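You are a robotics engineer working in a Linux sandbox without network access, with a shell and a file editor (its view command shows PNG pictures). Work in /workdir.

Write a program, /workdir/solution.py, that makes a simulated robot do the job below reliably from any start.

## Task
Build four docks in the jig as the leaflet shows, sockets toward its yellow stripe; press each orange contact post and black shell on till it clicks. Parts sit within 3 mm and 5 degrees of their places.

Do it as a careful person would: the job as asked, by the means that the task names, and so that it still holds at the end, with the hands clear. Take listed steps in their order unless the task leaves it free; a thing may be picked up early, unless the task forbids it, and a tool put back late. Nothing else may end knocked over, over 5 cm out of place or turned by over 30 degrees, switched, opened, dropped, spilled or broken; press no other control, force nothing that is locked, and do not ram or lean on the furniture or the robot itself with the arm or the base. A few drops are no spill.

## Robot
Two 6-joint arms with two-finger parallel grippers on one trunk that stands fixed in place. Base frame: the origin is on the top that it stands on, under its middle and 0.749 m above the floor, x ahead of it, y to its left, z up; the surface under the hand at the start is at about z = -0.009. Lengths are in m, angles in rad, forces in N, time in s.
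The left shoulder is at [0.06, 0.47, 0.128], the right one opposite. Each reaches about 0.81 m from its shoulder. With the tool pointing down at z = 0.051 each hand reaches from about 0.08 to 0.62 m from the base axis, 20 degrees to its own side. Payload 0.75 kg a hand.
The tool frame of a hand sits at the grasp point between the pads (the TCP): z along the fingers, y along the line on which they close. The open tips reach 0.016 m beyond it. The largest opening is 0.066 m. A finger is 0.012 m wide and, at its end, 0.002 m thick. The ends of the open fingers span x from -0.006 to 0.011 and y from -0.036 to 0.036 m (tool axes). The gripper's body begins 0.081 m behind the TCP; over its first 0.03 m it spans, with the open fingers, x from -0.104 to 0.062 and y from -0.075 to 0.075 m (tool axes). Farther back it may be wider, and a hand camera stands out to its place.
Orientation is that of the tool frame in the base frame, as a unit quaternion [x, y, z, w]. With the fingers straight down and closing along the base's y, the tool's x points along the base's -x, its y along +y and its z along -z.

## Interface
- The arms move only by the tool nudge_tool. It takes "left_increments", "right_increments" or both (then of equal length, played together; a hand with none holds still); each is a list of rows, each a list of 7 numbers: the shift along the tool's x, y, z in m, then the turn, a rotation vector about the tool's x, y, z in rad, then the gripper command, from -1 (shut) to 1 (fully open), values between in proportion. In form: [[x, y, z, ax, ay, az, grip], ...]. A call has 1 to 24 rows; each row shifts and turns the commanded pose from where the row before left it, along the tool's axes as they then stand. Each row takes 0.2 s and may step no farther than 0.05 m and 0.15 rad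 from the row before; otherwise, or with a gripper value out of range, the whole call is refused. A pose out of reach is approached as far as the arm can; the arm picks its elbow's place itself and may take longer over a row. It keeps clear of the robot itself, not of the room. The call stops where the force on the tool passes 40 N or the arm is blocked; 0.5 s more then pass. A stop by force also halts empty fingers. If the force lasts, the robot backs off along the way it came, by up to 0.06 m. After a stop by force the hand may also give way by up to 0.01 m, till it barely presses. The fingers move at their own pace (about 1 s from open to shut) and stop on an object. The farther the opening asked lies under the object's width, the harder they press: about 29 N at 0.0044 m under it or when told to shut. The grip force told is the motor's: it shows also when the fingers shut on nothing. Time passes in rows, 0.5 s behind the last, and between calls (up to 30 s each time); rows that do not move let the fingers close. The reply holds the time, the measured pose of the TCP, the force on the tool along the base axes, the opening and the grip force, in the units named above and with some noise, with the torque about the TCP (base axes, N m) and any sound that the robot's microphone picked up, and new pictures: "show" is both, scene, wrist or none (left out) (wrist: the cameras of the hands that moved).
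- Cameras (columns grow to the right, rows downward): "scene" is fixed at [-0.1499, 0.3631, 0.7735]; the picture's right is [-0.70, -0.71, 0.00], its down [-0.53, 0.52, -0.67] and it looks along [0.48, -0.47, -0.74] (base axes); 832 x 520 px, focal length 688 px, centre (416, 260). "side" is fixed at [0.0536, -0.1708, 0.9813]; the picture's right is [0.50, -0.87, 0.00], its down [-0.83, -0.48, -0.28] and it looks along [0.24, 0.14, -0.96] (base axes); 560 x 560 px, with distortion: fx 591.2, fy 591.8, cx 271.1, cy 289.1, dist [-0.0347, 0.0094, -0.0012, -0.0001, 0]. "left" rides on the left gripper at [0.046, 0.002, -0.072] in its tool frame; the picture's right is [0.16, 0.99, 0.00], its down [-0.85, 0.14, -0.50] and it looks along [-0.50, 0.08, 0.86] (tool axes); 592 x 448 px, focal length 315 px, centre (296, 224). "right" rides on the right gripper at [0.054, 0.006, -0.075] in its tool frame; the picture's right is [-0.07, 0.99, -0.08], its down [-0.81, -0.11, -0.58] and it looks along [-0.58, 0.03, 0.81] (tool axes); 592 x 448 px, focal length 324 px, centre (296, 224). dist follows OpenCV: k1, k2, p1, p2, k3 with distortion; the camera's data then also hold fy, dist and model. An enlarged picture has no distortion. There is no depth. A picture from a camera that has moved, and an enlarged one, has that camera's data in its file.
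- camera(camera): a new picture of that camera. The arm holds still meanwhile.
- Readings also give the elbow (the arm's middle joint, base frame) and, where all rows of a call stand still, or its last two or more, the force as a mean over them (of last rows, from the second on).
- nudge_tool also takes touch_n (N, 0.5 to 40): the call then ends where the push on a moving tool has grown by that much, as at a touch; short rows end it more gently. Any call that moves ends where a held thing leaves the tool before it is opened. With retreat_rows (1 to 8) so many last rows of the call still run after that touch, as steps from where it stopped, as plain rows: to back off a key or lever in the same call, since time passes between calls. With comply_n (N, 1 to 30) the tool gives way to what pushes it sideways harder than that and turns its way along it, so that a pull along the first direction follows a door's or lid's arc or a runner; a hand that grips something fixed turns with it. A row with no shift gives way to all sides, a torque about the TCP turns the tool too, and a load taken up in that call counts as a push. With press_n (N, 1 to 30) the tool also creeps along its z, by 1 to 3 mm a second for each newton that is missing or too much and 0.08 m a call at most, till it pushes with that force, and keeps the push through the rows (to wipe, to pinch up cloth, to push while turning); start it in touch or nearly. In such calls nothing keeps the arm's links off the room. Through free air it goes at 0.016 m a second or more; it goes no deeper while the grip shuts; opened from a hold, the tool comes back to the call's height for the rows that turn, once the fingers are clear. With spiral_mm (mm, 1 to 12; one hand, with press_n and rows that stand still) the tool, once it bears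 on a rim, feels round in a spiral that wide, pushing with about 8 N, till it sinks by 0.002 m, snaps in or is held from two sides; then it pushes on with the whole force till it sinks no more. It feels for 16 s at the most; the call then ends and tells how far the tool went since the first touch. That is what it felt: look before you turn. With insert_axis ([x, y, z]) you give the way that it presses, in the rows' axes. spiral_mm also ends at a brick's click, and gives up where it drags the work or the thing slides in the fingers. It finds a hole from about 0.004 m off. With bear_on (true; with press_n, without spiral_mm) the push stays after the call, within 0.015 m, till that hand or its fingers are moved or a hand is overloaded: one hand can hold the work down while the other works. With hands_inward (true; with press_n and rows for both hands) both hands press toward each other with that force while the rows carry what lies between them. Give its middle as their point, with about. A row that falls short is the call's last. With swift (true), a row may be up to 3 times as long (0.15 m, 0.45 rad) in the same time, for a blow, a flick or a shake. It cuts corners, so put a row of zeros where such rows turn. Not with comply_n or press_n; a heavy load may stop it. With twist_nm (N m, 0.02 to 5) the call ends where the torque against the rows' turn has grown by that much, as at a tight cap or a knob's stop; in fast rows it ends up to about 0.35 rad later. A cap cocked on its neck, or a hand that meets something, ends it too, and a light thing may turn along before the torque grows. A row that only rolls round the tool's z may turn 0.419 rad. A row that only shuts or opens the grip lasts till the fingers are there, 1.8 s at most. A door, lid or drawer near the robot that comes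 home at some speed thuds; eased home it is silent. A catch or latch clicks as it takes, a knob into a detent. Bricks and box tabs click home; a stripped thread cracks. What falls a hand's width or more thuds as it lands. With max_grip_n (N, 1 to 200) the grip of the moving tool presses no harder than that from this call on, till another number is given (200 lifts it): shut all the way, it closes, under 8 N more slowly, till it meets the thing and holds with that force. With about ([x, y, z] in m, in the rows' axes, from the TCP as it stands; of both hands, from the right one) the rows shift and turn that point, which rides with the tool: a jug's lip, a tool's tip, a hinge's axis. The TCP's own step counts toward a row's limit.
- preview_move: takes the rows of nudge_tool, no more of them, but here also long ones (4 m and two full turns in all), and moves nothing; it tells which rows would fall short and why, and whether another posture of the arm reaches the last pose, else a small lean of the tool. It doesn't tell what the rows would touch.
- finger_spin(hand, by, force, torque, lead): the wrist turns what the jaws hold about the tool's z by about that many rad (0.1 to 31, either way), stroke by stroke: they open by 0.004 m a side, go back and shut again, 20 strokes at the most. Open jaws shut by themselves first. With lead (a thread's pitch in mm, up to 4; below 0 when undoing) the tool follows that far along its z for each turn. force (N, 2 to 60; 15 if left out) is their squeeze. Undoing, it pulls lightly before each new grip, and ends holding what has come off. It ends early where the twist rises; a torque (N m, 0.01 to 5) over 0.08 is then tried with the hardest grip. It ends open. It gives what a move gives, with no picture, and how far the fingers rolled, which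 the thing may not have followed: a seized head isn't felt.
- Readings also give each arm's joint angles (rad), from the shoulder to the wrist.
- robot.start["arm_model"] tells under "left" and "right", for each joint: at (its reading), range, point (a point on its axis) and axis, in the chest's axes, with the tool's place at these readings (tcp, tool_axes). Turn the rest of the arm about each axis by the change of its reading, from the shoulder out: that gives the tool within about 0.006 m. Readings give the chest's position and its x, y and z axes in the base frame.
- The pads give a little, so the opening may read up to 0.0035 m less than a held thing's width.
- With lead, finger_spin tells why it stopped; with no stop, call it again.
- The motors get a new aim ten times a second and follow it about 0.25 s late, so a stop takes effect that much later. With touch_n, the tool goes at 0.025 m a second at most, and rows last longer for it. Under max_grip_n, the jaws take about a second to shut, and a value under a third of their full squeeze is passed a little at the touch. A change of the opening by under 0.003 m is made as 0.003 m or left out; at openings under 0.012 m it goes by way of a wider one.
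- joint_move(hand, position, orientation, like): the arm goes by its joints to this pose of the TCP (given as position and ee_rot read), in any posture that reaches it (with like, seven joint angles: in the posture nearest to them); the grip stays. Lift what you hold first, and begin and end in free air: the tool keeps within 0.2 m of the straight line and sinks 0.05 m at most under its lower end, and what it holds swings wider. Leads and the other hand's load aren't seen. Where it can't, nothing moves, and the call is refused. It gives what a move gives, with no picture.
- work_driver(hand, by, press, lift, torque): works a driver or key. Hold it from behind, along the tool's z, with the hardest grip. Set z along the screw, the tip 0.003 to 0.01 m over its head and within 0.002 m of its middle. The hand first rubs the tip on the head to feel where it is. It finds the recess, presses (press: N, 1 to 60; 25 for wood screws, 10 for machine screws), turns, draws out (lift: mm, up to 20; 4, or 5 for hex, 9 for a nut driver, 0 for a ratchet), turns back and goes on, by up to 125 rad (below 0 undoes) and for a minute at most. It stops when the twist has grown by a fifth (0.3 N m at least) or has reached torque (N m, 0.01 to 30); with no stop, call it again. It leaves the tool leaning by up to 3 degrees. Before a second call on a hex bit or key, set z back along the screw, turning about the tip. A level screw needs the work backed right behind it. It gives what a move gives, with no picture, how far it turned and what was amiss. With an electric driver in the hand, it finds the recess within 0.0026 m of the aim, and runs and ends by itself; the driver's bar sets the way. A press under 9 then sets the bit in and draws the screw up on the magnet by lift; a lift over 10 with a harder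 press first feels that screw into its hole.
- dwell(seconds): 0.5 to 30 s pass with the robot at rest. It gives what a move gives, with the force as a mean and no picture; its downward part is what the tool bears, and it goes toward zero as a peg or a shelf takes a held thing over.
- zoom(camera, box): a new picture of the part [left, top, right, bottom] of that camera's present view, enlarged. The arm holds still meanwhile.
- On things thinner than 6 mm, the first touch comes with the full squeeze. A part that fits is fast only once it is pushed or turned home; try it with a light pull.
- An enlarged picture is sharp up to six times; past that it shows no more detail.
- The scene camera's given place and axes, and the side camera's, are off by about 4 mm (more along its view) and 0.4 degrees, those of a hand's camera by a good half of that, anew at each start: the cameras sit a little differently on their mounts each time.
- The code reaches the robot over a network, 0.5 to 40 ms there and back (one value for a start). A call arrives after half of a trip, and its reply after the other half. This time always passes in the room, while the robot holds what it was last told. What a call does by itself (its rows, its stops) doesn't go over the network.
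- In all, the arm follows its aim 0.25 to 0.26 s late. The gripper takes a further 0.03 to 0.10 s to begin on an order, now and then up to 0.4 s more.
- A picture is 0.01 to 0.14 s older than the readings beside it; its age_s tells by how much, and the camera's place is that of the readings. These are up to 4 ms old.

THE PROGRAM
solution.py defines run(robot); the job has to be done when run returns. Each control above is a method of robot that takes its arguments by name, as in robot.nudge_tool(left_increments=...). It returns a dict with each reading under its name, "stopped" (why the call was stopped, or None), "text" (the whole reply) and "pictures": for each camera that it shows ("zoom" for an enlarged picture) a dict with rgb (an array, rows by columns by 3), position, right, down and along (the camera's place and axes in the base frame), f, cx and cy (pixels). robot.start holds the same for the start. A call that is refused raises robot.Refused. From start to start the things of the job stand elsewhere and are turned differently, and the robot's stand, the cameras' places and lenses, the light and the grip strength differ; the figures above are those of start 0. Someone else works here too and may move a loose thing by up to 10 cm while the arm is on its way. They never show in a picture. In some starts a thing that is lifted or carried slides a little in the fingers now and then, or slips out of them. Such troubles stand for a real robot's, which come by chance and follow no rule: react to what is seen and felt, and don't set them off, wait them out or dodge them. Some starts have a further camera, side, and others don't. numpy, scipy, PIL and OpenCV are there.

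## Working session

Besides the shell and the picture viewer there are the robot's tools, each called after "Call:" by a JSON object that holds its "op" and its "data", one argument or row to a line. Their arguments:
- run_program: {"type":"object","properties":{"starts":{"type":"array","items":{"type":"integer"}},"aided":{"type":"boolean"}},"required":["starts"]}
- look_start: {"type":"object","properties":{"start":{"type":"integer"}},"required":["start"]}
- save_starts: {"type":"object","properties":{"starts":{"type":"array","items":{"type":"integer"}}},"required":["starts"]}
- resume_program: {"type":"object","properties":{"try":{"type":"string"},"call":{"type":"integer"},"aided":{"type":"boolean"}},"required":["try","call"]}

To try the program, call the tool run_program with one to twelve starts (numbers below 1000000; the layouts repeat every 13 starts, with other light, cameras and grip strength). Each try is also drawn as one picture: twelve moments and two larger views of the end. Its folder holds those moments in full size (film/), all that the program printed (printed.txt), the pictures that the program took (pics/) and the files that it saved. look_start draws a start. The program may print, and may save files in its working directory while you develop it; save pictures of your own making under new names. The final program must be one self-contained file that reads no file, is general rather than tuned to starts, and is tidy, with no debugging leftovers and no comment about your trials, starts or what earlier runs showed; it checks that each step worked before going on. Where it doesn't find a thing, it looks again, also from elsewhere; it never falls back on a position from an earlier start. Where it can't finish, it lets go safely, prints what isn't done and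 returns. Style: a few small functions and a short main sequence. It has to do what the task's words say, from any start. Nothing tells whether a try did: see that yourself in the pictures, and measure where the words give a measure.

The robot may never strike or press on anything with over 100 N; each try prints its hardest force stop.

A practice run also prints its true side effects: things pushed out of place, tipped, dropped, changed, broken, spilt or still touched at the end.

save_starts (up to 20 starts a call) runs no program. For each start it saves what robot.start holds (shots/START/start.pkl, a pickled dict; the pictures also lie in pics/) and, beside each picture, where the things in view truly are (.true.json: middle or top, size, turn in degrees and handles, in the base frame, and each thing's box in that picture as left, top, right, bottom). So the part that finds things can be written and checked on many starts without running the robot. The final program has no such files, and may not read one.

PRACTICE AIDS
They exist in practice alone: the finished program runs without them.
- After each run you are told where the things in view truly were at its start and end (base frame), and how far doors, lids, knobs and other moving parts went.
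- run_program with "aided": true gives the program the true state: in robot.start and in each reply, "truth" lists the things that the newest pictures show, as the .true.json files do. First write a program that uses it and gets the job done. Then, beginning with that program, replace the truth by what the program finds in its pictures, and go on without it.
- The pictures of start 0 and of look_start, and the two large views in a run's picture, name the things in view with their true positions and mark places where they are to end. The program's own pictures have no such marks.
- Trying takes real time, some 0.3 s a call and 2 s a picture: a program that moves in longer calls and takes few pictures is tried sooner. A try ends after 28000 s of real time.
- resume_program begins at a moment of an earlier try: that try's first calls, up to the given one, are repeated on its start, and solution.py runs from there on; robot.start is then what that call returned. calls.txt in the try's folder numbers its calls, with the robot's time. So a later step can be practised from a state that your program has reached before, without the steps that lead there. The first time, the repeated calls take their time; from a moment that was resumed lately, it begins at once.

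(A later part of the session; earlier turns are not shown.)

```bash
cd /workdir; ls; ls src dev; wc -l src/*; cat dev/build.sh
```

```text
dev
pics
runs
shots
solution.py
src
src_022
src_025
start0
dev:
b5.py
build.sh
ck.sh
crop.py
e.py
ed.py
g10.py
g2.py
g3.py
g4.py
g5.py
g6.py
g7.py
g8.py
g9.py
g_plate.py
ids.py
j1.py
j2.py
j3.py
j4.py
j5.py
j6.py
j7.py
j8.py
j9.py
k1.py
k2.py
k3.py
k4.py
k5.py
kin.py
kindata.pkl
lay.py
lg.py
m1.py
m2.py
m3.py
m4.py
m5.py
m6.py
m7.py
mont.py
mr.py
mr2.py
n.sh
o1.py
o2.py
off.py
pl.py
plot.py
probe_head.py
q.py
q2.py
q3.py
q4.py
q5.py
q6.py
q7.py
q8.py
q9.py
qj.py
rec.py
resume.txt
s1.py
s2.py
s3.py
s4.py
s5.py
s6.py
see.py
sl.py
st.py
syn.py
t1.py
t2.py
t3.py
vis0.py
w1.py
w2.py
w3.py
w4.py
w5.py
w6.py
x1.py
x2.py
x3.py
x4.py
x5.py
x6.py
x7.py

src:
a_geom.py
b_shapes.py
c_view.py
d_arm.py
e_calib.py
f_bench.py
g_plan.py
h_hand.py
   85 src/a_geom.py
  152 src/b_shapes.py
  157 src/c_view.py
  258 src/d_arm.py
   89 src/e_calib.py
  272 src/f_bench.py
  156 src/g_plan.py
  392 src/h_hand.py
 1561 total
#!/bin/bash
# usage: build.sh [dev files...]
cd /workdir; cat src/*.py > solution.py
for f in "$@"; do cat dev/$f.py >> solution.py; done
python -c "import ast;ast.parse(open('/workdir/solution.py').read())"; wc -l solution.py
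```

```bash
cd /workdir/src; cat a_geom.py b_shapes.py c_view.py
```

```text
"""Builds four docks in the jig: plate, board, ring, post and shell, as on the leaflet.

Wire models of the parts are fitted to the edges in the hand cameras' pictures, and the
hands are steered by what they see. Lengths are in mm and angles in rad.
"""
import contextlib
import functools
import itertools
from dataclasses import dataclass, replace

import cv2
import numpy as np
from scipy.optimize import least_squares
from scipy.spatial import ConvexHull
from scipy.spatial.transform import Rotation

DEG = np.pi / 180
inv, norm = np.linalg.inv, np.linalg.norm

NESTS = (-105, -35, 35, 105)   # along the jig, from its middle
TRAY, TABLE = -13.7, -19.7     # heights from the jig's top
WALL = 578                     # how far along the jig an elbow may go, for the wall at the table's end


# ---------------------------------------------------------------- poses

def pose(rot, place=(0, 0, 0)):
    out = np.eye(4)
    out[:3, :3], out[:3, 3] = rot, place
    return out


def shift(x=0.0, y=0.0, z=0.0):
    return pose(np.eye(3), (x, y, z))


def turn(x=0.0, y=0.0, z=0.0):
    return pose(cv2.Rodrigues(np.array([x, y, z], float))[0])


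def moved(frame, step):
    """The frame after a shift and a turn about its own origin, both in the outer axes."""
    return pose(turn(*step[3:])[:3, :3] @ frame[:3, :3], frame[:3, 3] + step[:3])


def between(start, end):
    """The step that moved() needs to get from one frame to another."""
    spin = Rotation.from_matrix(end[:3, :3] @ start[:3, :3].T).as_rotvec()
    return np.r_[end[:3, 3] - start[:3, 3], spin]


def apply(frame, points):
    return np.asarray(points) @ frame[:3, :3].T + frame[:3, 3]


def unit(vectors):
    return vectors / (norm(vectors, axis=-1, keepdims=True) + 1e-12)


def yaw_of(frame):
    return np.arctan2(frame[1, 0], frame[0, 0])


def tilt_of(frame):
    return np.arccos(np.clip(frame[2, 2], -1, 1))


def flattened(frame):
    """The frame tipped onto its nearest face."""
    up = frame[:3, abs(frame[2, :3]).argmax()]
    return moved(frame, np.r_[0, 0, 0, unit(np.cross(up * up[2], (0, 0, 1))) * np.arccos(min(1, abs(up[2])))])


def lengths(way):
    """How far along a way each of its points lies."""
    return np.r_[0, norm(np.diff(way, axis=0), axis=1).cumsum()]


def along(rows, known, wanted):
    return np.transpose([np.interp(wanted, known, column) for column in np.transpose(rows)])


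def frame_from(axes, place):
    """A pose from the robot's figures: three axes, and a place in m."""
    return pose(Rotation.from_matrix(np.transpose(axes)).as_matrix(), np.array(place) * 1e3)


# ---------------------------------------------------------------- wire models

def outline(half_x, half_y, z, radius=0.0, x=0.0, y=0.0, slope=0.0):
    """The corners of a rectangle with rounded corners, anticlockwise."""
    arc = np.linspace(0, np.pi / 2, 4 if radius else 1)
    signs = [(1, 1), (-1, 1), (-1, -1), (1, -1)]
    points = np.concatenate([np.c_[x + sx * (half_x - radius) + radius * np.cos(arc + k * np.pi / 2),
                                   y + sy * (half_y - radius) + radius * np.sin(arc + k * np.pi / 2)]
                             for k, (sx, sy) in enumerate(signs)])
    return np.c_[points, z + slope * points[:, 1]]


def circle(radius, z, x=0.0, y=0.0):
    arc = np.linspace(0, 2 * np.pi, 24 if radius > 5 else 16, endpoint=False)
    return np.c_[x + radius * np.cos(arc), y + radius * np.sin(arc), np.full_like(arc, z)]


def box(half_x, half_y, low, high, radius=0.0, x=0.0, y=0.0):
    return [outline(half_x, half_y, z, radius, x, y) for z in (low, high)]


def edges_of(loops):
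    """Each edge of a stack of loops: its two ends and the normals of the faces beside it."""
    caps = [unit(np.cross(loop, np.roll(loop, -1, 0)).sum(0)) * np.ones_like(loop) for loop in loops[[0, -1]]]
    onward = np.roll(loops, -1, 1)
    if len(loops) == 1:
        return np.stack([loops[0], onward[0], *caps], 1)
    sides = unit(np.cross(onward[1:] - loops[:-1], loops[1:] - onward[:-1]))
    faces = np.concatenate([[-caps[0]], sides, [caps[1]]])
    level = np.stack([loops, onward, faces[:-1], faces[1:]], 2)
    upright = np.stack([loops[:-1], loops[1:], np.roll(sides, 1, 1), sides], 2)
    return np.concatenate([level, upright]).reshape(-1, 4, 3)


class Shape:
    """Convex solids (stacks of loops) and marks (single loops), sampled along their edges."""

    def __init__(self, pieces, scale=1.0, step=1.0, creases=True):
        self.pieces = pieces = [np.array(piece) * scale for piece in pieces]
        self.corners = np.concatenate([piece.reshape(-1, 3) for piece in pieces])
        self.middle = (self.corners.min(0) + self.corners.max(0)) / 2
        self.radius = norm(self.corners - self.middle, axis=1).max()
        self.solids = [np.unique(ConvexHull(piece.reshape(-1, 3)).equations.round(5), axis=0)
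                       for piece in pieces if len(piece) > 1]
        edges = np.concatenate([edges_of(piece) for piece in pieces])
        length = norm(edges[:, 1] - edges[:, 0], axis=1) / step / scale
        counts = np.maximum(1, length.round().astype(int))
        shares = np.concatenate([(np.arange(count) + 0.5) / count for count in counts])[:, None]
        first, second, *self.faces = np.repeat(edges, counts, 0).transpose(1, 0, 2)
        self.points, self.ways = first + shares * (second - first), unit(second - first)
        self.weights = np.repeat(length / counts, counts)
        marked = (self.faces[0] == self.faces[1]).all(1)
        self.sharp = marked | (((self.faces[0] * self.faces[1]).sum(1) < 0.6) & creases)
        self.raised = self.points + 1.6 * marked[:, None] * self.faces[0]   # marks may lie a little under the surface

    def hides(self, eye, points, margin):
        """Which of the points the shape, grown by the margin, hides from the eye."""
        hidden = np.zeros(len(points), bool)
        for planes in self.solids:
            near, far = (place @ planes[:, :3].T + planes[:, 3] - margin for place in (eye, points))
            share = near / (near - far + 1e-12)
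            enters = np.where(near > 0, np.where(far >= 0, 2, share), 0).max(1)
            hidden |= enters < np.where((near <= 0) & (far > 0), share, 1).min(1)
        return hidden

    def showing(self, eye):
        """The samples that show as edges from the eye."""
        one, other = ((unit(eye - self.points) * face).sum(1) for face in self.faces)
        chosen = np.flatnonzero(((one > 0) != (other > 0)) | (self.sharp & (np.minimum(one, other) > 0.15)))
        return chosen[~self.hides(eye, self.raised[chosen], -0.03)]

    def distance(self, points):
        """About how far each of the points lies outside the shape."""
        return np.min([(points @ planes[:, :3].T + planes[:, 3]).max(-1) for planes in self.solids], 0)


def finger_shape(width):
    """The fingers in the hand's frame: origin between their tips, z toward the wrist, y across."""
    return Shape([[outline(4.98, 0.84, 0, 0, 0, side * (width / 2 + 0.77)),
                   outline(15.8, 7.63, 39.24, 0, 3.02, side * (width / 2 + 11.33))] for side in (1, -1)], creases=False)


def body_shape(width):
    """The rest of the hand, with its camera, in the same frame."""
    roots = [[outline(half, 9, z, 0, 2, side * (width / 2 + out)) for half, z, out in ((16, 39, 11), (29, 65, 15), (24, 95, 13))]
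             for side in (1, -1)]
    return Shape([*roots, box(21, 76, 95, 120), box(38, 38, 120, 240), box(12, 14, 86, 130, 0, -49), box(50, 30, 117, 175, 0, 67)], step=5)


def jig_shape(scale):
    lugs = [box(2.59, 5.01, 0, 2.23, 0, nest + x, y) for nest in NESTS for x in (-23.83, 23.83) for y in (-20.38, 20.38)]
    lugs += [box(11.17, 2.61, 0, 2.23, 0, nest, y) for nest in NESTS for y in (-34.33, 34.33)]
    return Shape([box(145.6, 48.37, -11.6, 0, 0, 0, 1.57), [outline(141.6, 5.22, 0.05, 0, 0, 44.68)], *lugs], scale, 2.0)


def tray_shape(scale):
    """What stands out from the tray: its rim and the stands on which the parts come."""
    rim = [piece for side in (1, -1) for piece in (box(341, 1.7, TRAY, TRAY + 3.5, 0, 0, 71.4 + side * 126),
                                                   box(1.7, 126, TRAY, TRAY + 3.5, 0, side * 339, 71.4))]
    stands = [piece for k in range(4) for piece in ([circle(6.55, z, 44.3 * k - 151.2, 87) for z in (TRAY, TRAY + 4)],
                                                    box(7.5, 5.6, TRAY, TRAY + 4.7, 0, 42.6 * k + 24.2, 87),
                                                    box(13, 20, TRAY, TRAY + 6, 0, 68.4 * k - 101.4, 153))]
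    return Shape(rim + stands, scale, 2.0)


def leaflet_shape(scale):
    """The room behind the tray in which the leaflet leans."""
    return Shape([[outline(300, 100, TABLE, 0, 0, 305), outline(300, 25, 310, 0, 0, 380)]], scale, 30)


def robot_shape(arms):
    """The pole and the arms' feet, in the base frame."""
    pole = [[circle(radius, z) for z in (-20, top)] for radius, top in ((58, 45), (38, 110), (22, 600))]
    feet = [piece for x, y, _ in (arm.chain.points[1] for arm in arms)
            for piece in (box(104, 104, -20, 15, 0, x, y), [circle(88, z, x, y) for z in (0, 90)])]
    return Shape(pole + feet, step=10)


def plate_shape(scale):
    pegs = [[circle(2.08, 2.5, 0, 10.55), circle(2.08, 16.5, 0, 10.55), circle(0.94, 18.8, 0, 10.55)],
            [circle(1.73, 2.5, 8.6, -22.38), circle(1.73, 9.15, 8.6, -22.38), circle(0.94, 12.05, 8.6, -22.38)]]
    pairs = [piece for side in (1, -1) for piece in (box(0.95, 18.8, 2.5, 8.2, 0, side * 16.96),
                                                     box(11.27, 1.77, 2.5, 4.63, 0, 0, side * 20.05),
                                                     box(2.8, 0.37, 2.5, 6.6, 0, -9.5, side * 28.25))]
    return Shape([box(20.5, 31, 0, 2.5, 4.6), [outline(9.47, 2.57, 2.55, 0, 2.86, 25.68)], *pegs, *pairs], scale)


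def board_shape(scale):
    marks = [outline(5.0, 3.08, 9.8, 0, 0, -8.41), circle(2.78, 1.45, 0, 10.52), circle(2.47, 1.45, 8.61, -22.32)]
    marks += [circle(0.97, 1.45, x, y) for x, y in ((11.94, 23.26), (-11.94, 23.26), (-11.94, -23.26), (11.94, -16.03))]
    return Shape([box(14.11, 26, 0, 1.4), box(7.53, 5.64, 1.4, 9.77, 0, 0, -8.41), box(3.61, 2.84, 1.4, 4.08, 0, 0, 24.86),
                  box(2.83, 2.38, 1.4, 2.36, 0, -2.88, -20.31), *[[mark] for mark in marks]], scale, 0.8)


def ring_shape(scale):
    return Shape([[circle(9.05, 0), circle(9.05, 7.6)], [circle(2.64, 7.65)], [circle(2.64, -0.05)[::-1]]], scale, 0.6)


def post_shape(scale):
    body = [outline(6.6 - bevel, 4.23 - bevel, z, 0.71 - bevel) for bevel, z in ((0.5, 7.02), (0, 7.52), (0, 25.31), (0.5, 25.81))]
    pins = [[circle(0.71, z, x) for z in (25.81, 31.74)] for x in (-3.02, 3.02)]
    return Shape([body, box(4.6, 2.66, 0, 7.02), *pins], scale, 0.5)


def shell_shape(scale):
    walls = [outline(20.7, 31.1, 0, 4.25), outline(20.71, 31.11, 3.63, 4.25),
             outline(15.42, 28.35, 34.81, 4.69, slope=0.162), outline(14.59, 27.48, 36.73, 3.78, slope=0.162)]
    marks = [outline(12.97, 25.84, 36.73, 2.15, slope=0.162), outline(5.05, 2.03, 35.35, 0, 0, -8.53, 0.162),
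             outline(7.13, 9.64, 35.35, 1.5, 1.9, 12.22, 0.162)]
    return Shape([walls, *[[mark] for mark in marks]], scale)


# ---------------------------------------------------------------- pictures

class View:
    """A picture, the pose of the camera that took it, and the things known to be in its way."""

    def __init__(self, picture, camera, cover):
        self.rgb, self.camera, self.cover = picture["rgb"], camera, cover
        self.focal, self.centre = picture["f"], np.array([picture["cx"], picture["cy"]]) - 0.5
        self.size = np.array(self.rgb.shape[1::-1])
        self.tones = cv2.GaussianBlur(np.float32(255 * (self.rgb / 255) ** 0.7), (0, 0), 0.7)
        self.grain = max(1.0, 2.5 * np.median(norm(np.diff(self.tones[::4], axis=1), axis=2)) / 1.73)

    def pixels(self, points):
        local = apply(inv(self.camera), points)
        return local[..., :2] / np.maximum(local[..., 2:], 1) * self.focal + self.centre

    def on_level(self, pixel, height):
        ray = self.camera[:3, :3] @ np.r_[pixel - self.centre, self.focal]
        return self.camera[:3, 3] + ray * (height - self.camera[2, 3]) / ray[2]

    def per_mm(self, point):
        return self.focal / max(apply(inv(self.camera), point)[2], 30)

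    def edges(self, shape, frame, cover):
        """The shape's edge samples that are in sight: places, pixels, normals and lengths."""
        eye = self.camera[:3, 3]
        chosen = shape.showing(apply(inv(frame), eye))
        points = apply(frame, shape.points[chosen])
        pixels = self.pixels(points)
        seen = ((pixels > 3) & (pixels < self.size - 4)).all(1)
        for other, place in [*self.cover, *cover]:
            seen &= ~other.hides(apply(inv(place), eye), apply(inv(place), points + 2 * unit(eye - points)), 0.4)
        ways = (self.pixels(points + 0.1 * shape.ways[chosen] @ frame[:3, :3].T) - pixels)[seen] / 0.1
        weights = shape.weights[chosen][seen] * norm(ways, axis=1) / self.per_mm(apply(frame, shape.middle))
        return points[seen], pixels[seen], unit(ways[:, ::-1]) * (1, -1), weights

    def steps(self, pixels, normals, reach):
        """The strongest steps in tone along each normal: their offsets and how much each counts."""
        offsets = np.arange(-reach - 1.5, reach + 1.6, 0.5)
        lines = np.float32(pixels[:, None] + offsets[:, None] * normals[:, None])
        aside = np.float32(normals[:, None, ::-1] * (1, -1))
        tones = sum(cv2.remap(self.tones, lines + by * aside, None, cv2.INTER_CUBIC, borderMode=cv2.BORDER_REPLICATE)
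                    for by in (-1.5, 0, 1.5)) / 3
        slope = norm(tones[:, 2:] - tones[:, :-2], axis=2) / 1.73
        before, here, after = slope[:, :-2], slope[:, 1:-1], slope[:, 2:]
        shading = cv2.erode(slope, np.ones((1, 15)))[:, 1:-1]
        strength = np.where((here > before) & (here >= after), here - shading, 0)
        offsets = offsets[2:-2] + np.clip((before - after) / np.minimum(before - 2 * here + after, -1e-6), -1, 1) / 4
        best = np.argsort(-strength, 1)[:, :4]
        offsets, strength = (np.take_along_axis(values, best, 1) for values in (offsets, strength))
        clear = strength ** 3 / (strength ** 3 + self.grain ** 3)
        return offsets, clear * np.sqrt(strength / (strength[:, :1] + 1e-6))

    def fit(self, shape, guess, reach, doubt, cover=(), pivot=None):
        """The pose near the guess at which the shape's edges lie on the picture's, and the share that do.

        Edges are sought within reach (mm). The doubt says how far the guess may be shifted and turned
        in the pivot's frame; without a pivot, that is a level frame at the shape's middle. Edges behind
        the cover count half.
        """
        frame = pivot = shift(*apply(guess, shape.middle)) if pivot is None else pivot
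        own, axes = inv(pivot) @ guess, np.kron(np.eye(2), pivot[:3, :3]) / doubt
        prior = axes @ axes.T
        per_mm = self.per_mm(apply(guess, shape.middle))
        finest = max(3.0, 0.4 * per_mm)
        for radius in np.geomspace(max(reach * per_mm, finest), finest, 4):
            points, pixels, normals, weights = self.edges(shape, frame @ own, cover)
            if len(points) < 15:
                return guess, 0.5
            offsets, counts = self.steps(pixels, normals, radius)
            local = apply(inv(self.camera), points)
            pull = np.c_[normals, -(normals * local[:, :2]).sum(1) / local[:, 2]] * self.focal / local[:, 2:]
            pull = pull @ self.camera[:3, :3].T
            rates, step, back = np.c_[pull, np.cross(points - frame[:3, 3], pull)], np.zeros(6), between(frame, pivot)
            for spread in np.geomspace(radius / 2, radius / 5, 6):
                likely = counts * np.exp(-0.5 * ((offsets - (rates @ step)[:, None]) / spread) ** 2)
                weighted = rates.T * weights / (likely.sum(1) + 0.25) / (2 * spread) ** 2
                step = np.linalg.solve((weighted * likely.sum(1)) @ rates + prior,
                                       weighted @ (likely * offsets).sum(1) + prior @ back)
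            frame = moved(frame, step)
        near = counts * (abs(offsets - (rates @ step)[:, None]) < 0.5 * finest)
        whole = max(weights.sum(), self.edges(shape, frame @ own, ())[3].sum()) if cover else weights.sum()
        return frame @ own, 0.5 + (np.minimum(1, 1.5 * near.max(1)) - 0.5) @ weights / whole

    def search(self, shape, guesses, reach, cover=()):
        """The guesses, each slid level by up to reach (mm) to where it matches best, the best first."""
        per_mm = self.per_mm(apply(guesses[0], shape.middle))
        cell = max(1.0, per_mm * min(0.6, shape.radius / 35))
        small = cv2.resize(self.tones, None, fx=1 / cell, fy=1 / cell, interpolation=cv2.INTER_AREA)
        slope = (cv2.Sobel(small, -1, 1, 0) + 1j * cv2.Sobel(small, -1, 0, 1)) / 8
        field = (slope ** 2).mean(2) / ((abs(slope) ** 2).mean(2) + (1.5 * self.grain) ** 2)
        span = int(reach * per_mm / cell) + 1
        field = np.pad(cv2.GaussianBlur(np.dstack([field.real, field.imag]), (0, 0), 0.8), ((span,) * 2, (span,) * 2, (0, 0)))
        windows = np.lib.stride_tricks.sliding_window_view(field, (2 * span + 1,) * 2, (0, 1))
        found = []
        for guess in guesses:
            _, pixels, normals, weights = (values[::2] for values in self.edges(shape, guess, cover))
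            columns, rows = np.minimum((pixels + 0.5) / cell, np.array(small.shape[1::-1]) - 1).astype(int).T
            wanted = np.c_[normals[:, 0] ** 2 - normals[:, 1] ** 2, 2 * normals.prod(1)] * weights[:, None]
            match = np.tensordot(np.float32(wanted), windows[rows, columns], 2) / (weights.sum() + 10)
            best = np.array(np.unravel_index(match.argmax(), match.shape))[::-1]
            middle = apply(guess, shape.middle)
            slide = self.on_level(self.pixels(middle) + (best - span) * cell, middle[2]) - middle
            found.append((-match.max(), len(found), shift(*slide) @ guess))
        return [frame for _, _, frame in sorted(found)]

    def find(self, shape, guesses, reach, doubt, cover=(), tries=3):
        """The best fit that starts from any of the guesses, or beside the best; the first one wins a tie."""
        def best_from(starts, reach):
            return best_of(self.fit(shape, start, reach, doubt, cover) for start in starts)
        found, score = best_from(self.search(shape, guesses, reach, cover)[:tries], 1.5)
        if score < 0.45:
            return found, score
        farther, down = 0.035 * (apply(found, shape.middle) - self.camera[:3, 3]), self.camera[:3, 1]
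        hops = [shift(*farther * far + down * low) @ found for far in (0, -1, 1) for low in (0, -1, 1)]
        kept, hopped = best_from(guesses[:1], 0.7), best_from(hops[:1 if shape.radius > 100 else 9], 0.7)
        return hopped if hopped[1] > kept[1] + 0.02 else kept

    def shows(self, places):
        """Whether each of the places is in the picture's upper part and clear of the fingers."""
        clear = np.zeros(self.size[::-1], np.uint8)
        clear[1:self.size[1] * 5 // 9, 1:-1] = 1
        fingers, hand = self.cover[0]
        for finger in fingers.pieces:
            blot(clear, self.pixels(apply(hand, finger.reshape(-1, 3))), 10)
        columns, rows = np.moveaxis(np.clip(self.pixels(places), 0, self.size - 1).astype(int), -1, 0)
        return clear[rows, columns] > 0

    def colours(self, places):
        return np.float32(cv2.remap(self.rgb, np.float32(self.pixels(places)), None, cv2.INTER_LINEAR))


def best_of(fits):
    return max(fits, key=lambda fitted: fitted[1])


def blot(mask, corners, margin):
    """Clears a mask within these corners and a margin around them."""
    hull = cv2.convexHull(np.int32(corners + 0.5))
    cv2.polylines(cv2.fillConvexPoly(mask, hull, 0), [hull], True, 0, 2 * margin)


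def coloured(rgb, colour):
    """Where a picture has this colour; its values are shares of the tray's grey."""
    red, green, blue = np.moveaxis(rgb, -1, 0)
    return {"yellow": (np.minimum(red, green) > 1.35 * blue) & (green > 0.68 * red) & (red > 0.85 * green) & (red > 0.7),
            "green": (green > 1.3 * red) & (green > 1.2 * blue) & (green > 0.4),
            "orange": (red > 1.55 * green) & (red > 1.55 * blue) & (red > 0.6),
            "black": rgb.max(-1) < 0.55}[colour]


def level_grid(low, high, height):
    """Places on a level, a millimetre apart, as rows along x."""
    x, y = np.meshgrid(np.arange(low[0], high[0]), np.arange(low[1], high[1]))
    return np.dstack([x, y, np.full(x.shape, float(height))])
```

```bash
cd /workdir/src; cat d_arm.py e_calib.py
```

```text
# ---------------------------------------------------------------- arms

TIPS = pose(np.diag([-1, 1, -1]), (4.48, 0, 15.24))   # the hand's frame in the robot's tool frame
JOINTS = [0, 1, 3, 4, 5, 6]                           # the readings that are real joints
STIFFNESS = np.array([43, 265, 200, 10, 37, 10])      # of each joint, in N m per rad
WIDE, RELEASE = 66, 6                                 # the fingers' full opening, and how far they open to let go
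JOINT_SETS = sorted((np.flatnonzero(used) for used in itertools.product((0, 1), repeat=6) if any(used)),
                    key=lambda used: np.array([5, 4, 5, 1, 1, 1])[used].sum())   # the finest movers first


class Trouble(Exception):
    """A step did not go as planned."""


def angle_about(axis, start, end):
    return np.arctan2(np.linalg.det([axis, start, end]), start @ end - (start @ axis) * (end @ axis))


class Chain:
    """The links and joints of an arm as the robot describes them, in the base frame."""

    def __init__(self, model, chest):
        self.at, self.limits, points, axes = (np.array(model[key])[JOINTS] for key in ("at", "range", "point", "axis"))
        self.points, self.axes = (points + chest) * 1e3, unit(axes)
        self.home = frame_from(model["tool_axes"], np.add(model["tcp"], chest)) @ TIPS

    def links(self, angles):
        frames = [np.eye(4)]
        for axis, point, change in zip(self.axes, self.points, angles - self.at):
            rot = cv2.Rodrigues(axis * change)[0]
            frames.append(frames[-1] @ pose(rot, point - rot @ point))
        return frames

    def hand(self, angles):
        return self.links(angles)[-1] @ self.home

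    def levers(self, angles):
        """How fast each joint lifts the hand's weight, in m per rad."""
        frames = self.links(angles)
        weight = apply(frames[-1] @ self.home, (20, 0, 135))
        return np.array([np.linalg.det([(frame[:3, :3] @ axis)[:2], (weight - apply(frame, point))[:2]])
                         for frame, axis, point in zip(frames, self.axes, self.points)]) / 1e3

    def angles(self, hand):
        """The elbow-up joint angles for a pose of the hand, or None if it is too far."""
        def spun(joint, change):
            return cv2.Rodrigues(self.axes[joint] * change)[0]
        motion, axes = hand @ inv(self.home), self.axes
        upper, lower = self.points[2] - self.points[1], self.points[4] - self.points[2]
        wrist = apply(motion, self.points[4]) - self.points[1]
        bend = (wrist @ wrist - upper @ upper - lower @ lower) / (2 * norm(upper) * norm(lower))
        if abs(bend) > 1:
            return None
        waist = angle_about(axes[0], upper + lower, wrist)
        elbow = np.arccos(bend) - angle_about(axes[2], upper, lower)
        shoulder = angle_about(axes[1], upper + spun(2, elbow) @ lower, spun(0, -waist) @ wrist)
        rest = (spun(0, waist) @ spun(1, shoulder) @ spun(2, elbow)).T @ motion[:3, :3]
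        pitch = np.arccos(np.clip(axes[3] @ rest @ axes[5], -1, 1)) - self.at[4]
        roll = angle_about(axes[3], spun(4, pitch) @ axes[5], rest @ axes[5])
        twist = angle_about(axes[5], axes[4], (spun(3, roll) @ spun(4, pitch)).T @ rest @ axes[4])
        return (self.at + (waist, shoulder, elbow, roll, pitch, twist) + np.pi) % (2 * np.pi) - np.pi


class Arm:
    """An arm with its camera. Once it is calibrated, its poses are in the jig's frame."""

    def __init__(self, robot, name):
        self.robot, self.name, self.side = robot, name, 1 if name == "left" else -1
        self.chain = Chain(robot.start["arm_model"][name], (0, 0, robot.start["chest position"][2]))
        self.lens = robot.start["pictures"][name]
        self.mount = inv(self.chain.home) @ frame_from([self.lens[key] for key in ("right", "down", "along")],
                                                       self.lens["position"])
        self.base, self.offsets, self.sag = np.eye(4), np.zeros(6), np.zeros(6)
        self.trim = np.eye(4)                                      # a correction that holds near the present pose
        self.grey = np.full(3, 90.0)                               # the tray's colour in this camera
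        self.lag = np.array([0, 28, 0, 0, 0, 0]) / 1e3            # the middle of each joint's dead band
        self.friction = np.array([2.7, 20, 7.5, 3, 4.5, 3]) / 1e3  # and half its width
        self.opening, self.aim, self.clicked = WIDE, None, False
        self.read(robot.start)

    def ask(self, control, **details):
        try:
            return getattr(self.robot, control)(**details)
        except self.robot.Refused as refusal:
            raise Trouble(f"the robot refused: {refusal}") from refusal

    def read(self, reply):
        """Takes in the readings; the tool's position is read more finely than the joints."""
        self.reply, self.width = reply, reply[self.name + "_width"] * 1e3
        angles = np.array(reply[self.name + "_joint angles"])[JOINTS]
        place, *nudged = ((self.chain.hand(angles + step) @ inv(TIPS))[:3, 3] for step in np.eye(7, 6, -1) / 1e3)
        rates, miss = nudged - place, np.array(reply[self.name + "_position"]) * 1e3 - place
        self.angles = angles + rates @ np.linalg.solve(rates.T @ rates + 0.02 * np.eye(3), miss) / 1e3
        self.clicked |= any(sound in str(reply.get("heard")) for sound in ("snap", "click"))

    @property
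    def hand(self):
        return self.hand_at(self.angles)

    @property
    def force(self):
        return norm(self.reply[self.name + "_wrist_force"])

    @property
    def holding(self):
        return self.opening == 0 and self.width > 4

    def bend(self, angles):
        return self.offsets + self.sag * self.chain.levers(angles)

    def hand_at(self, angles):
        return self.trim @ self.base @ self.chain.hand(angles + self.bend(angles))

    def angles_for(self, hand, margin=0.0):
        """The joint readings at which the hand truly has this pose, or None if it is out of reach."""
        angles = self.chain.angles(inv(self.trim @ self.base) @ hand)
        if angles is None:
            return None
        angles = angles - self.bend(angles - self.offsets)
        elbow = self.chain.points[1] + 300 * np.sin(angles[1]) * np.array([np.cos(angles[0]), -self.side * np.sin(angles[0]), 0])
        room = np.r_[angles - self.chain.limits[:, 0] - 0.04, self.chain.limits[:, 1] - angles - 0.04,
                     angles[2] - 0.19, angles[4] - 0.34, (WALL - apply(self.base, elbow)[0]) / 150]
        return angles if room.min() > margin else None

    def reaches(self, *hands):
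        return all(self.angles_for(hand, 0.08) is not None for hand in hands)

    def eased(self, hand, point=None):
        """The pose, leaning about its tips or another point as far as the arm's reach needs."""
        point = hand[:3, 3] if point is None else point
        across = unit(np.cross(point - apply(self.base, self.chain.points[1]), (0, 0, 1)))
        for lean in sorted(range(-40, 60, 4), key=abs):
            leaning = shift(*point) @ turn(*across * lean * DEG) @ shift(*-point) @ hand
            if self.reaches(leaning):
                return leaning
        raise Trouble(f"a place is out of the {self.name} arm's reach")

    def jump(self, hand):
        """Goes through free air to a pose in the base frame, which also makes the motors' aim known."""
        tool, aim = hand @ inv(TIPS), self.chain.angles(hand)
        self.read(self.ask("joint_move", hand=self.name, position=(tool[:3, 3] / 1e3).tolist(),
                           orientation=Rotation.from_matrix(tool[:3, :3]).as_quat().tolist(), like=np.insert(aim, 2, 0).tolist()))
        self.aim = aim

    def play(self, aims, **details):
        """Gives the motors these aims, in rows that are short enough."""
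        aims = [row for last, aim in zip([self.aim, *aims], aims)
                for row in np.linspace(last, aim, 2 + int(abs(aim - last) @ (13, 13, 11, 7, 7, 7)))[1:]]
        tools = [self.chain.hand(aim) @ inv(TIPS) for aim in (self.aim, *aims)]
        steps = [between(np.eye(4), inv(last) @ tool) for last, tool in zip(tools, tools[1:])]
        rows = [np.r_[step[:3] / 1e3, step[3:], 2 * self.opening / WIDE - 1].tolist() for step in steps]
        for first in range(0, len(rows), 24):
            self.read(self.ask("nudge_tool", **{self.name + "_increments": rows[first:first + 24]}, **details))
            if self.reply["stopped"] or "out of reach" in self.reply["text"]:
                self.aim = self.angles
                raise Trouble(f"the {self.name} arm stopped: {self.reply['stopped'] or 'out of reach'}")
        self.aim = aims[-1]

    def grip(self, opening, force=200):
        self.opening = min(opening, WIDE)
        self.play([self.aim] * 4, max_grip_n=force)

    def aim_for(self, angles, ways):
        """The aim that brings the joints to these angles when they come moving these ways."""
        droop = np.array([0, 0.075, 0, 0, 0, 0]) * self.chain.levers(angles)
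        return angles + self.lag + droop + ways * self.friction

    def follow(self, path, learn=True):
        """Leads the joints along a path against their friction, and learns from where they end."""
        start, steps = self.angles, np.diff([self.angles, *path], axis=0)
        ways = np.clip(steps / 1e-4, -1, 1)
        aims = [self.aim_for(start, 0.7 * ways[0]), *map(self.aim_for, path, ways)]
        self.play([*aims[len(path) == 1:], aims[-1]])
        if learn:
            miss = np.clip(path[-1] - self.angles, -0.008, 0.008) * abs(ways[-1])
            stuck = (abs(self.angles - start) < 7e-4) & (miss * ways[-1] > 0)
            miss += 2e-3 * ways[-1] * stuck
            self.lag += 0.3 * miss
            self.friction += 0.06 * miss * ways[-1]

    def trace(self, way, goal, pace, learn=True):
        """Leads the tips along a way to a pose, at pace mm a row and slower at both ends."""
        start, end = self.angles, self.angles_for(goal)
        if end is None:
            raise Trouble(f"a pose is out of the {self.name} arm's reach")
        gone = lengths(way)
        shares = (1 - np.cos(np.linspace(0, np.pi, int(1.6 * max(gone[-1] / pace, abs(end - start).sum() / 0.1)) + 3)[1:-1])) / 2
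        path = []
        for share, place in zip(shares, along(way, gone, shares * gone[-1])):
            hand = pose(self.hand_at(start + share * (end - start))[:3, :3], place)
            angles = self.angles_for(hand, -0.03)
            path.append(self.angles_for(self.eased(hand)) if angles is None else angles)
        self.follow([*path, end], learn)

    def go(self, goal, pace=30.0, learn=True):
        self.trace(np.array([self.hand[:3, 3], goal[:3, 3]]), goal, pace, learn)

    def lift(self, height):
        self.go(self.eased(shift(z=height - self.hand[2, 3]) @ self.hand), pace=4)

    def withdraw(self):
        """Frees the fingers and lifts them clear."""
        self.grip(max(self.opening, self.width + RELEASE * self.holding))
        self.lift(max(60, self.hand[2, 3] + 10))
        self.jump(self.chain.hand(self.angles))

    def rates(self, point):
        """How each joint moves a frame that rides with the hand."""
        return np.transpose([between(self.hand @ point, self.hand_at(self.angles + step) @ point) * 1e3
                             for step in np.eye(6) / 1e3])

    def settle(self, goal, slack, point=np.eye(4)):
        """Nudges as few and as fine joints as will do, till a frame in the hand is within slack of its goal."""
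        misses = []
        for leeway in np.linspace(1, 1.6, 14):
            miss = between(self.hand @ point, goal @ point) / slack
            misses.append(miss)
            if abs(miss).max() < leeway or (len(misses) > 4 and np.max(misses[-5:], 0)[2] < -1):
                break
            rates, step = self.rates(point) / np.array(slack)[:, None], np.zeros(6)
            for joints in JOINT_SETS:
                change = np.linalg.lstsq(rates[:, joints], miss)[0]
                if abs(rates[:, joints] @ change - miss).max() < 0.8:
                    break
            step[joints] = change
            self.follow([self.angles + step * min(1, 0.04 / abs(step).max())])

    def push(self, force):
        """Bears straight down with about so many N from where the hand is; 0 lets the arm go slack."""
        levers = -self.rates(np.eye(4))[2] / 1e3
        aim = self.aim_for(self.angles, np.clip(force * levers, -1, 1)) + force * levers / STIFFNESS
        self.play([*np.linspace(self.aim, aim, 4)[1:], aim])

    def view_of(self, picture):
        return View(picture, self.hand @ self.mount, [(finger_shape(self.width + 2.5), self.hand)])

    def look(self, points=None, margin=0.0):
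        """A new picture, enlarged on these points and so many mm around them."""
        if points is None:
            return self.view_of(self.ask("camera", camera=self.name)["pictures"][self.name])
        whole = self.view_of(self.lens)
        pixels, rim = whole.pixels(points), margin * whole.per_mm(np.mean(points, 0))
        low, high = np.clip([pixels.min(0) - rim, pixels.max(0) + rim], 0, whole.size)
        half = whole.size * max(1 / 6, *((high - low) / whole.size)) / 2
        middle = np.clip((low + high) / 2, half, whole.size - half)
        frame = np.r_[middle - half, middle + half].round().astype(int).tolist()
        return self.view_of(self.ask("zoom", camera=self.name, box=frame)["pictures"]["zoom"])

    def facing(self, target, distance, yaw=0.0, tilt=(0.0, 0.0)):
        """The pose that has a place in the clear part of the picture."""
        sight = apply(self.mount, distance * np.array([0, -np.sin(23 * DEG), np.cos(23 * DEG)]))
        return self.eased(shift(*target) @ turn(*tilt) @ turn(z=np.pi / 2 + yaw) @ shift(*-sight), np.array(target))

    def rest(self):
        """The pose, in the base frame, in which the hand is out of the way."""
        return shift(260, self.side * 430, 190)


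# ---------------------------------------------------------------- calibration

JIG_VIEWS = [(260, 0, 0, 0), (220, 0, 18, 0), (240, 30, -10, 18), (180, 0, -15, 0), (240, -30, 8, 0),
             (320, 0, 5, 25), (170, 25, 10, 25), (190, -15, 0, -12)]   # distance, then yaw and two tilts in degrees


def jig_by_stripe(view):
    """A first guess of the jig's pose from its long yellow stripe, if the whole of it shows."""
    places = level_grid((50, -350), (520, 350), 5)
    rgb, seen = view.colours(places), view.shows(places)
    yellow = cv2.morphologyEx(np.uint8(coloured(rgb / 90, "yellow") & (rgb[..., 1] > 1.6 * rgb[..., 2]) & seen),
                              cv2.MORPH_CLOSE, np.ones((3, 3)))
    inside = cv2.erode(np.uint8(seen), np.ones((5, 5))) > 0
    count, labels = cv2.connectedComponents(yellow)
    for label in range(1, count):
        points = places[labels == label]
        middle, spread = points.mean(0), points - points.mean(0)
        if len(points) > 1200 and inside[labels == label].all() and 220 < np.ptp(points[:, 1]) < 360:
            slope = spread[:, 0] @ spread[:, 1] / (spread[:, 1] @ spread[:, 1])
            return shift(*middle) @ turn(z=-np.pi / 2 - np.arctan(slope)) @ shift(y=-44.6)
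    return None


def find_jig(arm):
    """Sweeps the camera over the table till it sees the jig; gives the jig's pose in the camera's frame."""
    jig = jig_shape(1.0)
    for ahead, yaw in itertools.product((230, 160, 300), (0, 15 * DEG, -15 * DEG)):
        arm.go(shift(ahead, arm.side * 110, 270) @ turn(x=-arm.side * 12 * DEG) @ turn(z=yaw))
        view = arm.look()
        guess = jig_by_stripe(view)
        if guess is not None:
            stripe = guess @ shift(y=44.6)
            guesses = [shift(*(stripe - view.camera)[:3, 3] * farther) @ stripe @ turn(x, y) @ shift(y=-44.6)
                       for farther in np.arange(-0.12, 0.13, 0.02) for x in (-0.07, 0, 0.07) for y in (-0.07, 0, 0.07)]
            found, score = best_of(view.fit(jig, start, 6, (20, 20, 20, 0.2, 0.2, 0.2)) for start in view.search(jig, guesses, 15)[:3])
            if score > 0.5:
                return inv(view.camera) @ found
    raise Trouble("the jig was not found")


def solve_arms(sightings):
    """Fits the kit's scale, and each arm's place and joint errors, to its sightings of the jig."""
    def misses(values):
        out = [[(values[0] - 1) / 0.04]]
        for (arm, seen), own in zip(sightings.items(), values[1:].reshape(-1, 15)):
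            arm.base, arm.offsets, arm.sag = turn(z=own[3]) @ shift(*own[:3] * 100), np.r_[0, own[4:9]], own[9:]
            out += [own[4:9] / 0.05, own[9:] / 0.03]
            for angles, jig in seen:
                out.append(between(np.eye(4), arm.hand_at(angles) @ arm.mount @ pose(jig[:3, :3], jig[:3, 3] * values[0]))
                           / (0.4, 0.4, 0.4, 0.005, 0.002, 0.002))
        return np.concatenate(out)
    first = np.r_[1, np.tile(np.r_[-2.5, 0, 0, np.pi / 2, np.zeros(11)], len(sightings))]
    best = least_squares(misses, least_squares(misses, first, ftol=1e-3).x, loss="soft_l1", ftol=1e-4).x
    misses(best)
    return best[0]


def sight_jig(arm):
    """Looks at the jig, and at the fingers, from many sides; gives the joint angles and the jig's pose each time."""
    jig, given, mounts = find_jig(arm), arm.mount, []
    seen = [(arm.angles, jig)]
    for distance, yaw, pitch, roll in JIG_VIEWS:
        scale = solve_arms({arm: seen})
        arm.go(arm.facing((-arm.side * 40, 0, 0), distance, arm.side * yaw * DEG, (pitch * DEG, -arm.side * roll * DEG)))
        view = arm.look()
        jig, score = view.find(jig_shape(scale), [turn(z=by * DEG) for by in (0, -1, 1, -2, 2)], 20, (10, 10, 10, 0.1, 0.1, 0.1), tries=1)
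        jig, score = view.fit(jig_shape(scale), jig, 4, (10, 10, 10, 0.1, 0.1, 0.1))
        if score > 0.5:
            jig = inv(view.camera) @ jig
            seen.append((arm.angles, pose(jig[:3, :3], jig[:3, 3] / scale)))
        fingers, view.cover = finger_shape(arm.width), []
        guesses = [view.camera @ shift(z=farther) @ inv(given) for farther in (0, -3, 3, -6, 6)]
        hand, _ = view.find(fingers, guesses, 7, (3, 3, 3, 0.003, 0.003, 0.003))
        mounts.append(between(given, inv(hand) @ view.camera))
        arm.mount = moved(given, np.median(mounts, 0))
    arm.go(arm.base @ arm.rest())
    return seen


def calibrate(arms):
    """Ties both arms to the jig's frame; gives the scale of the kit."""
    for arm in arms:
        arm.jump(arm.rest())
    scale = solve_arms({arm: sight_jig(arm) for arm in arms})
    for arm in arms:
        arm.read(arm.reply)
    return scale
```

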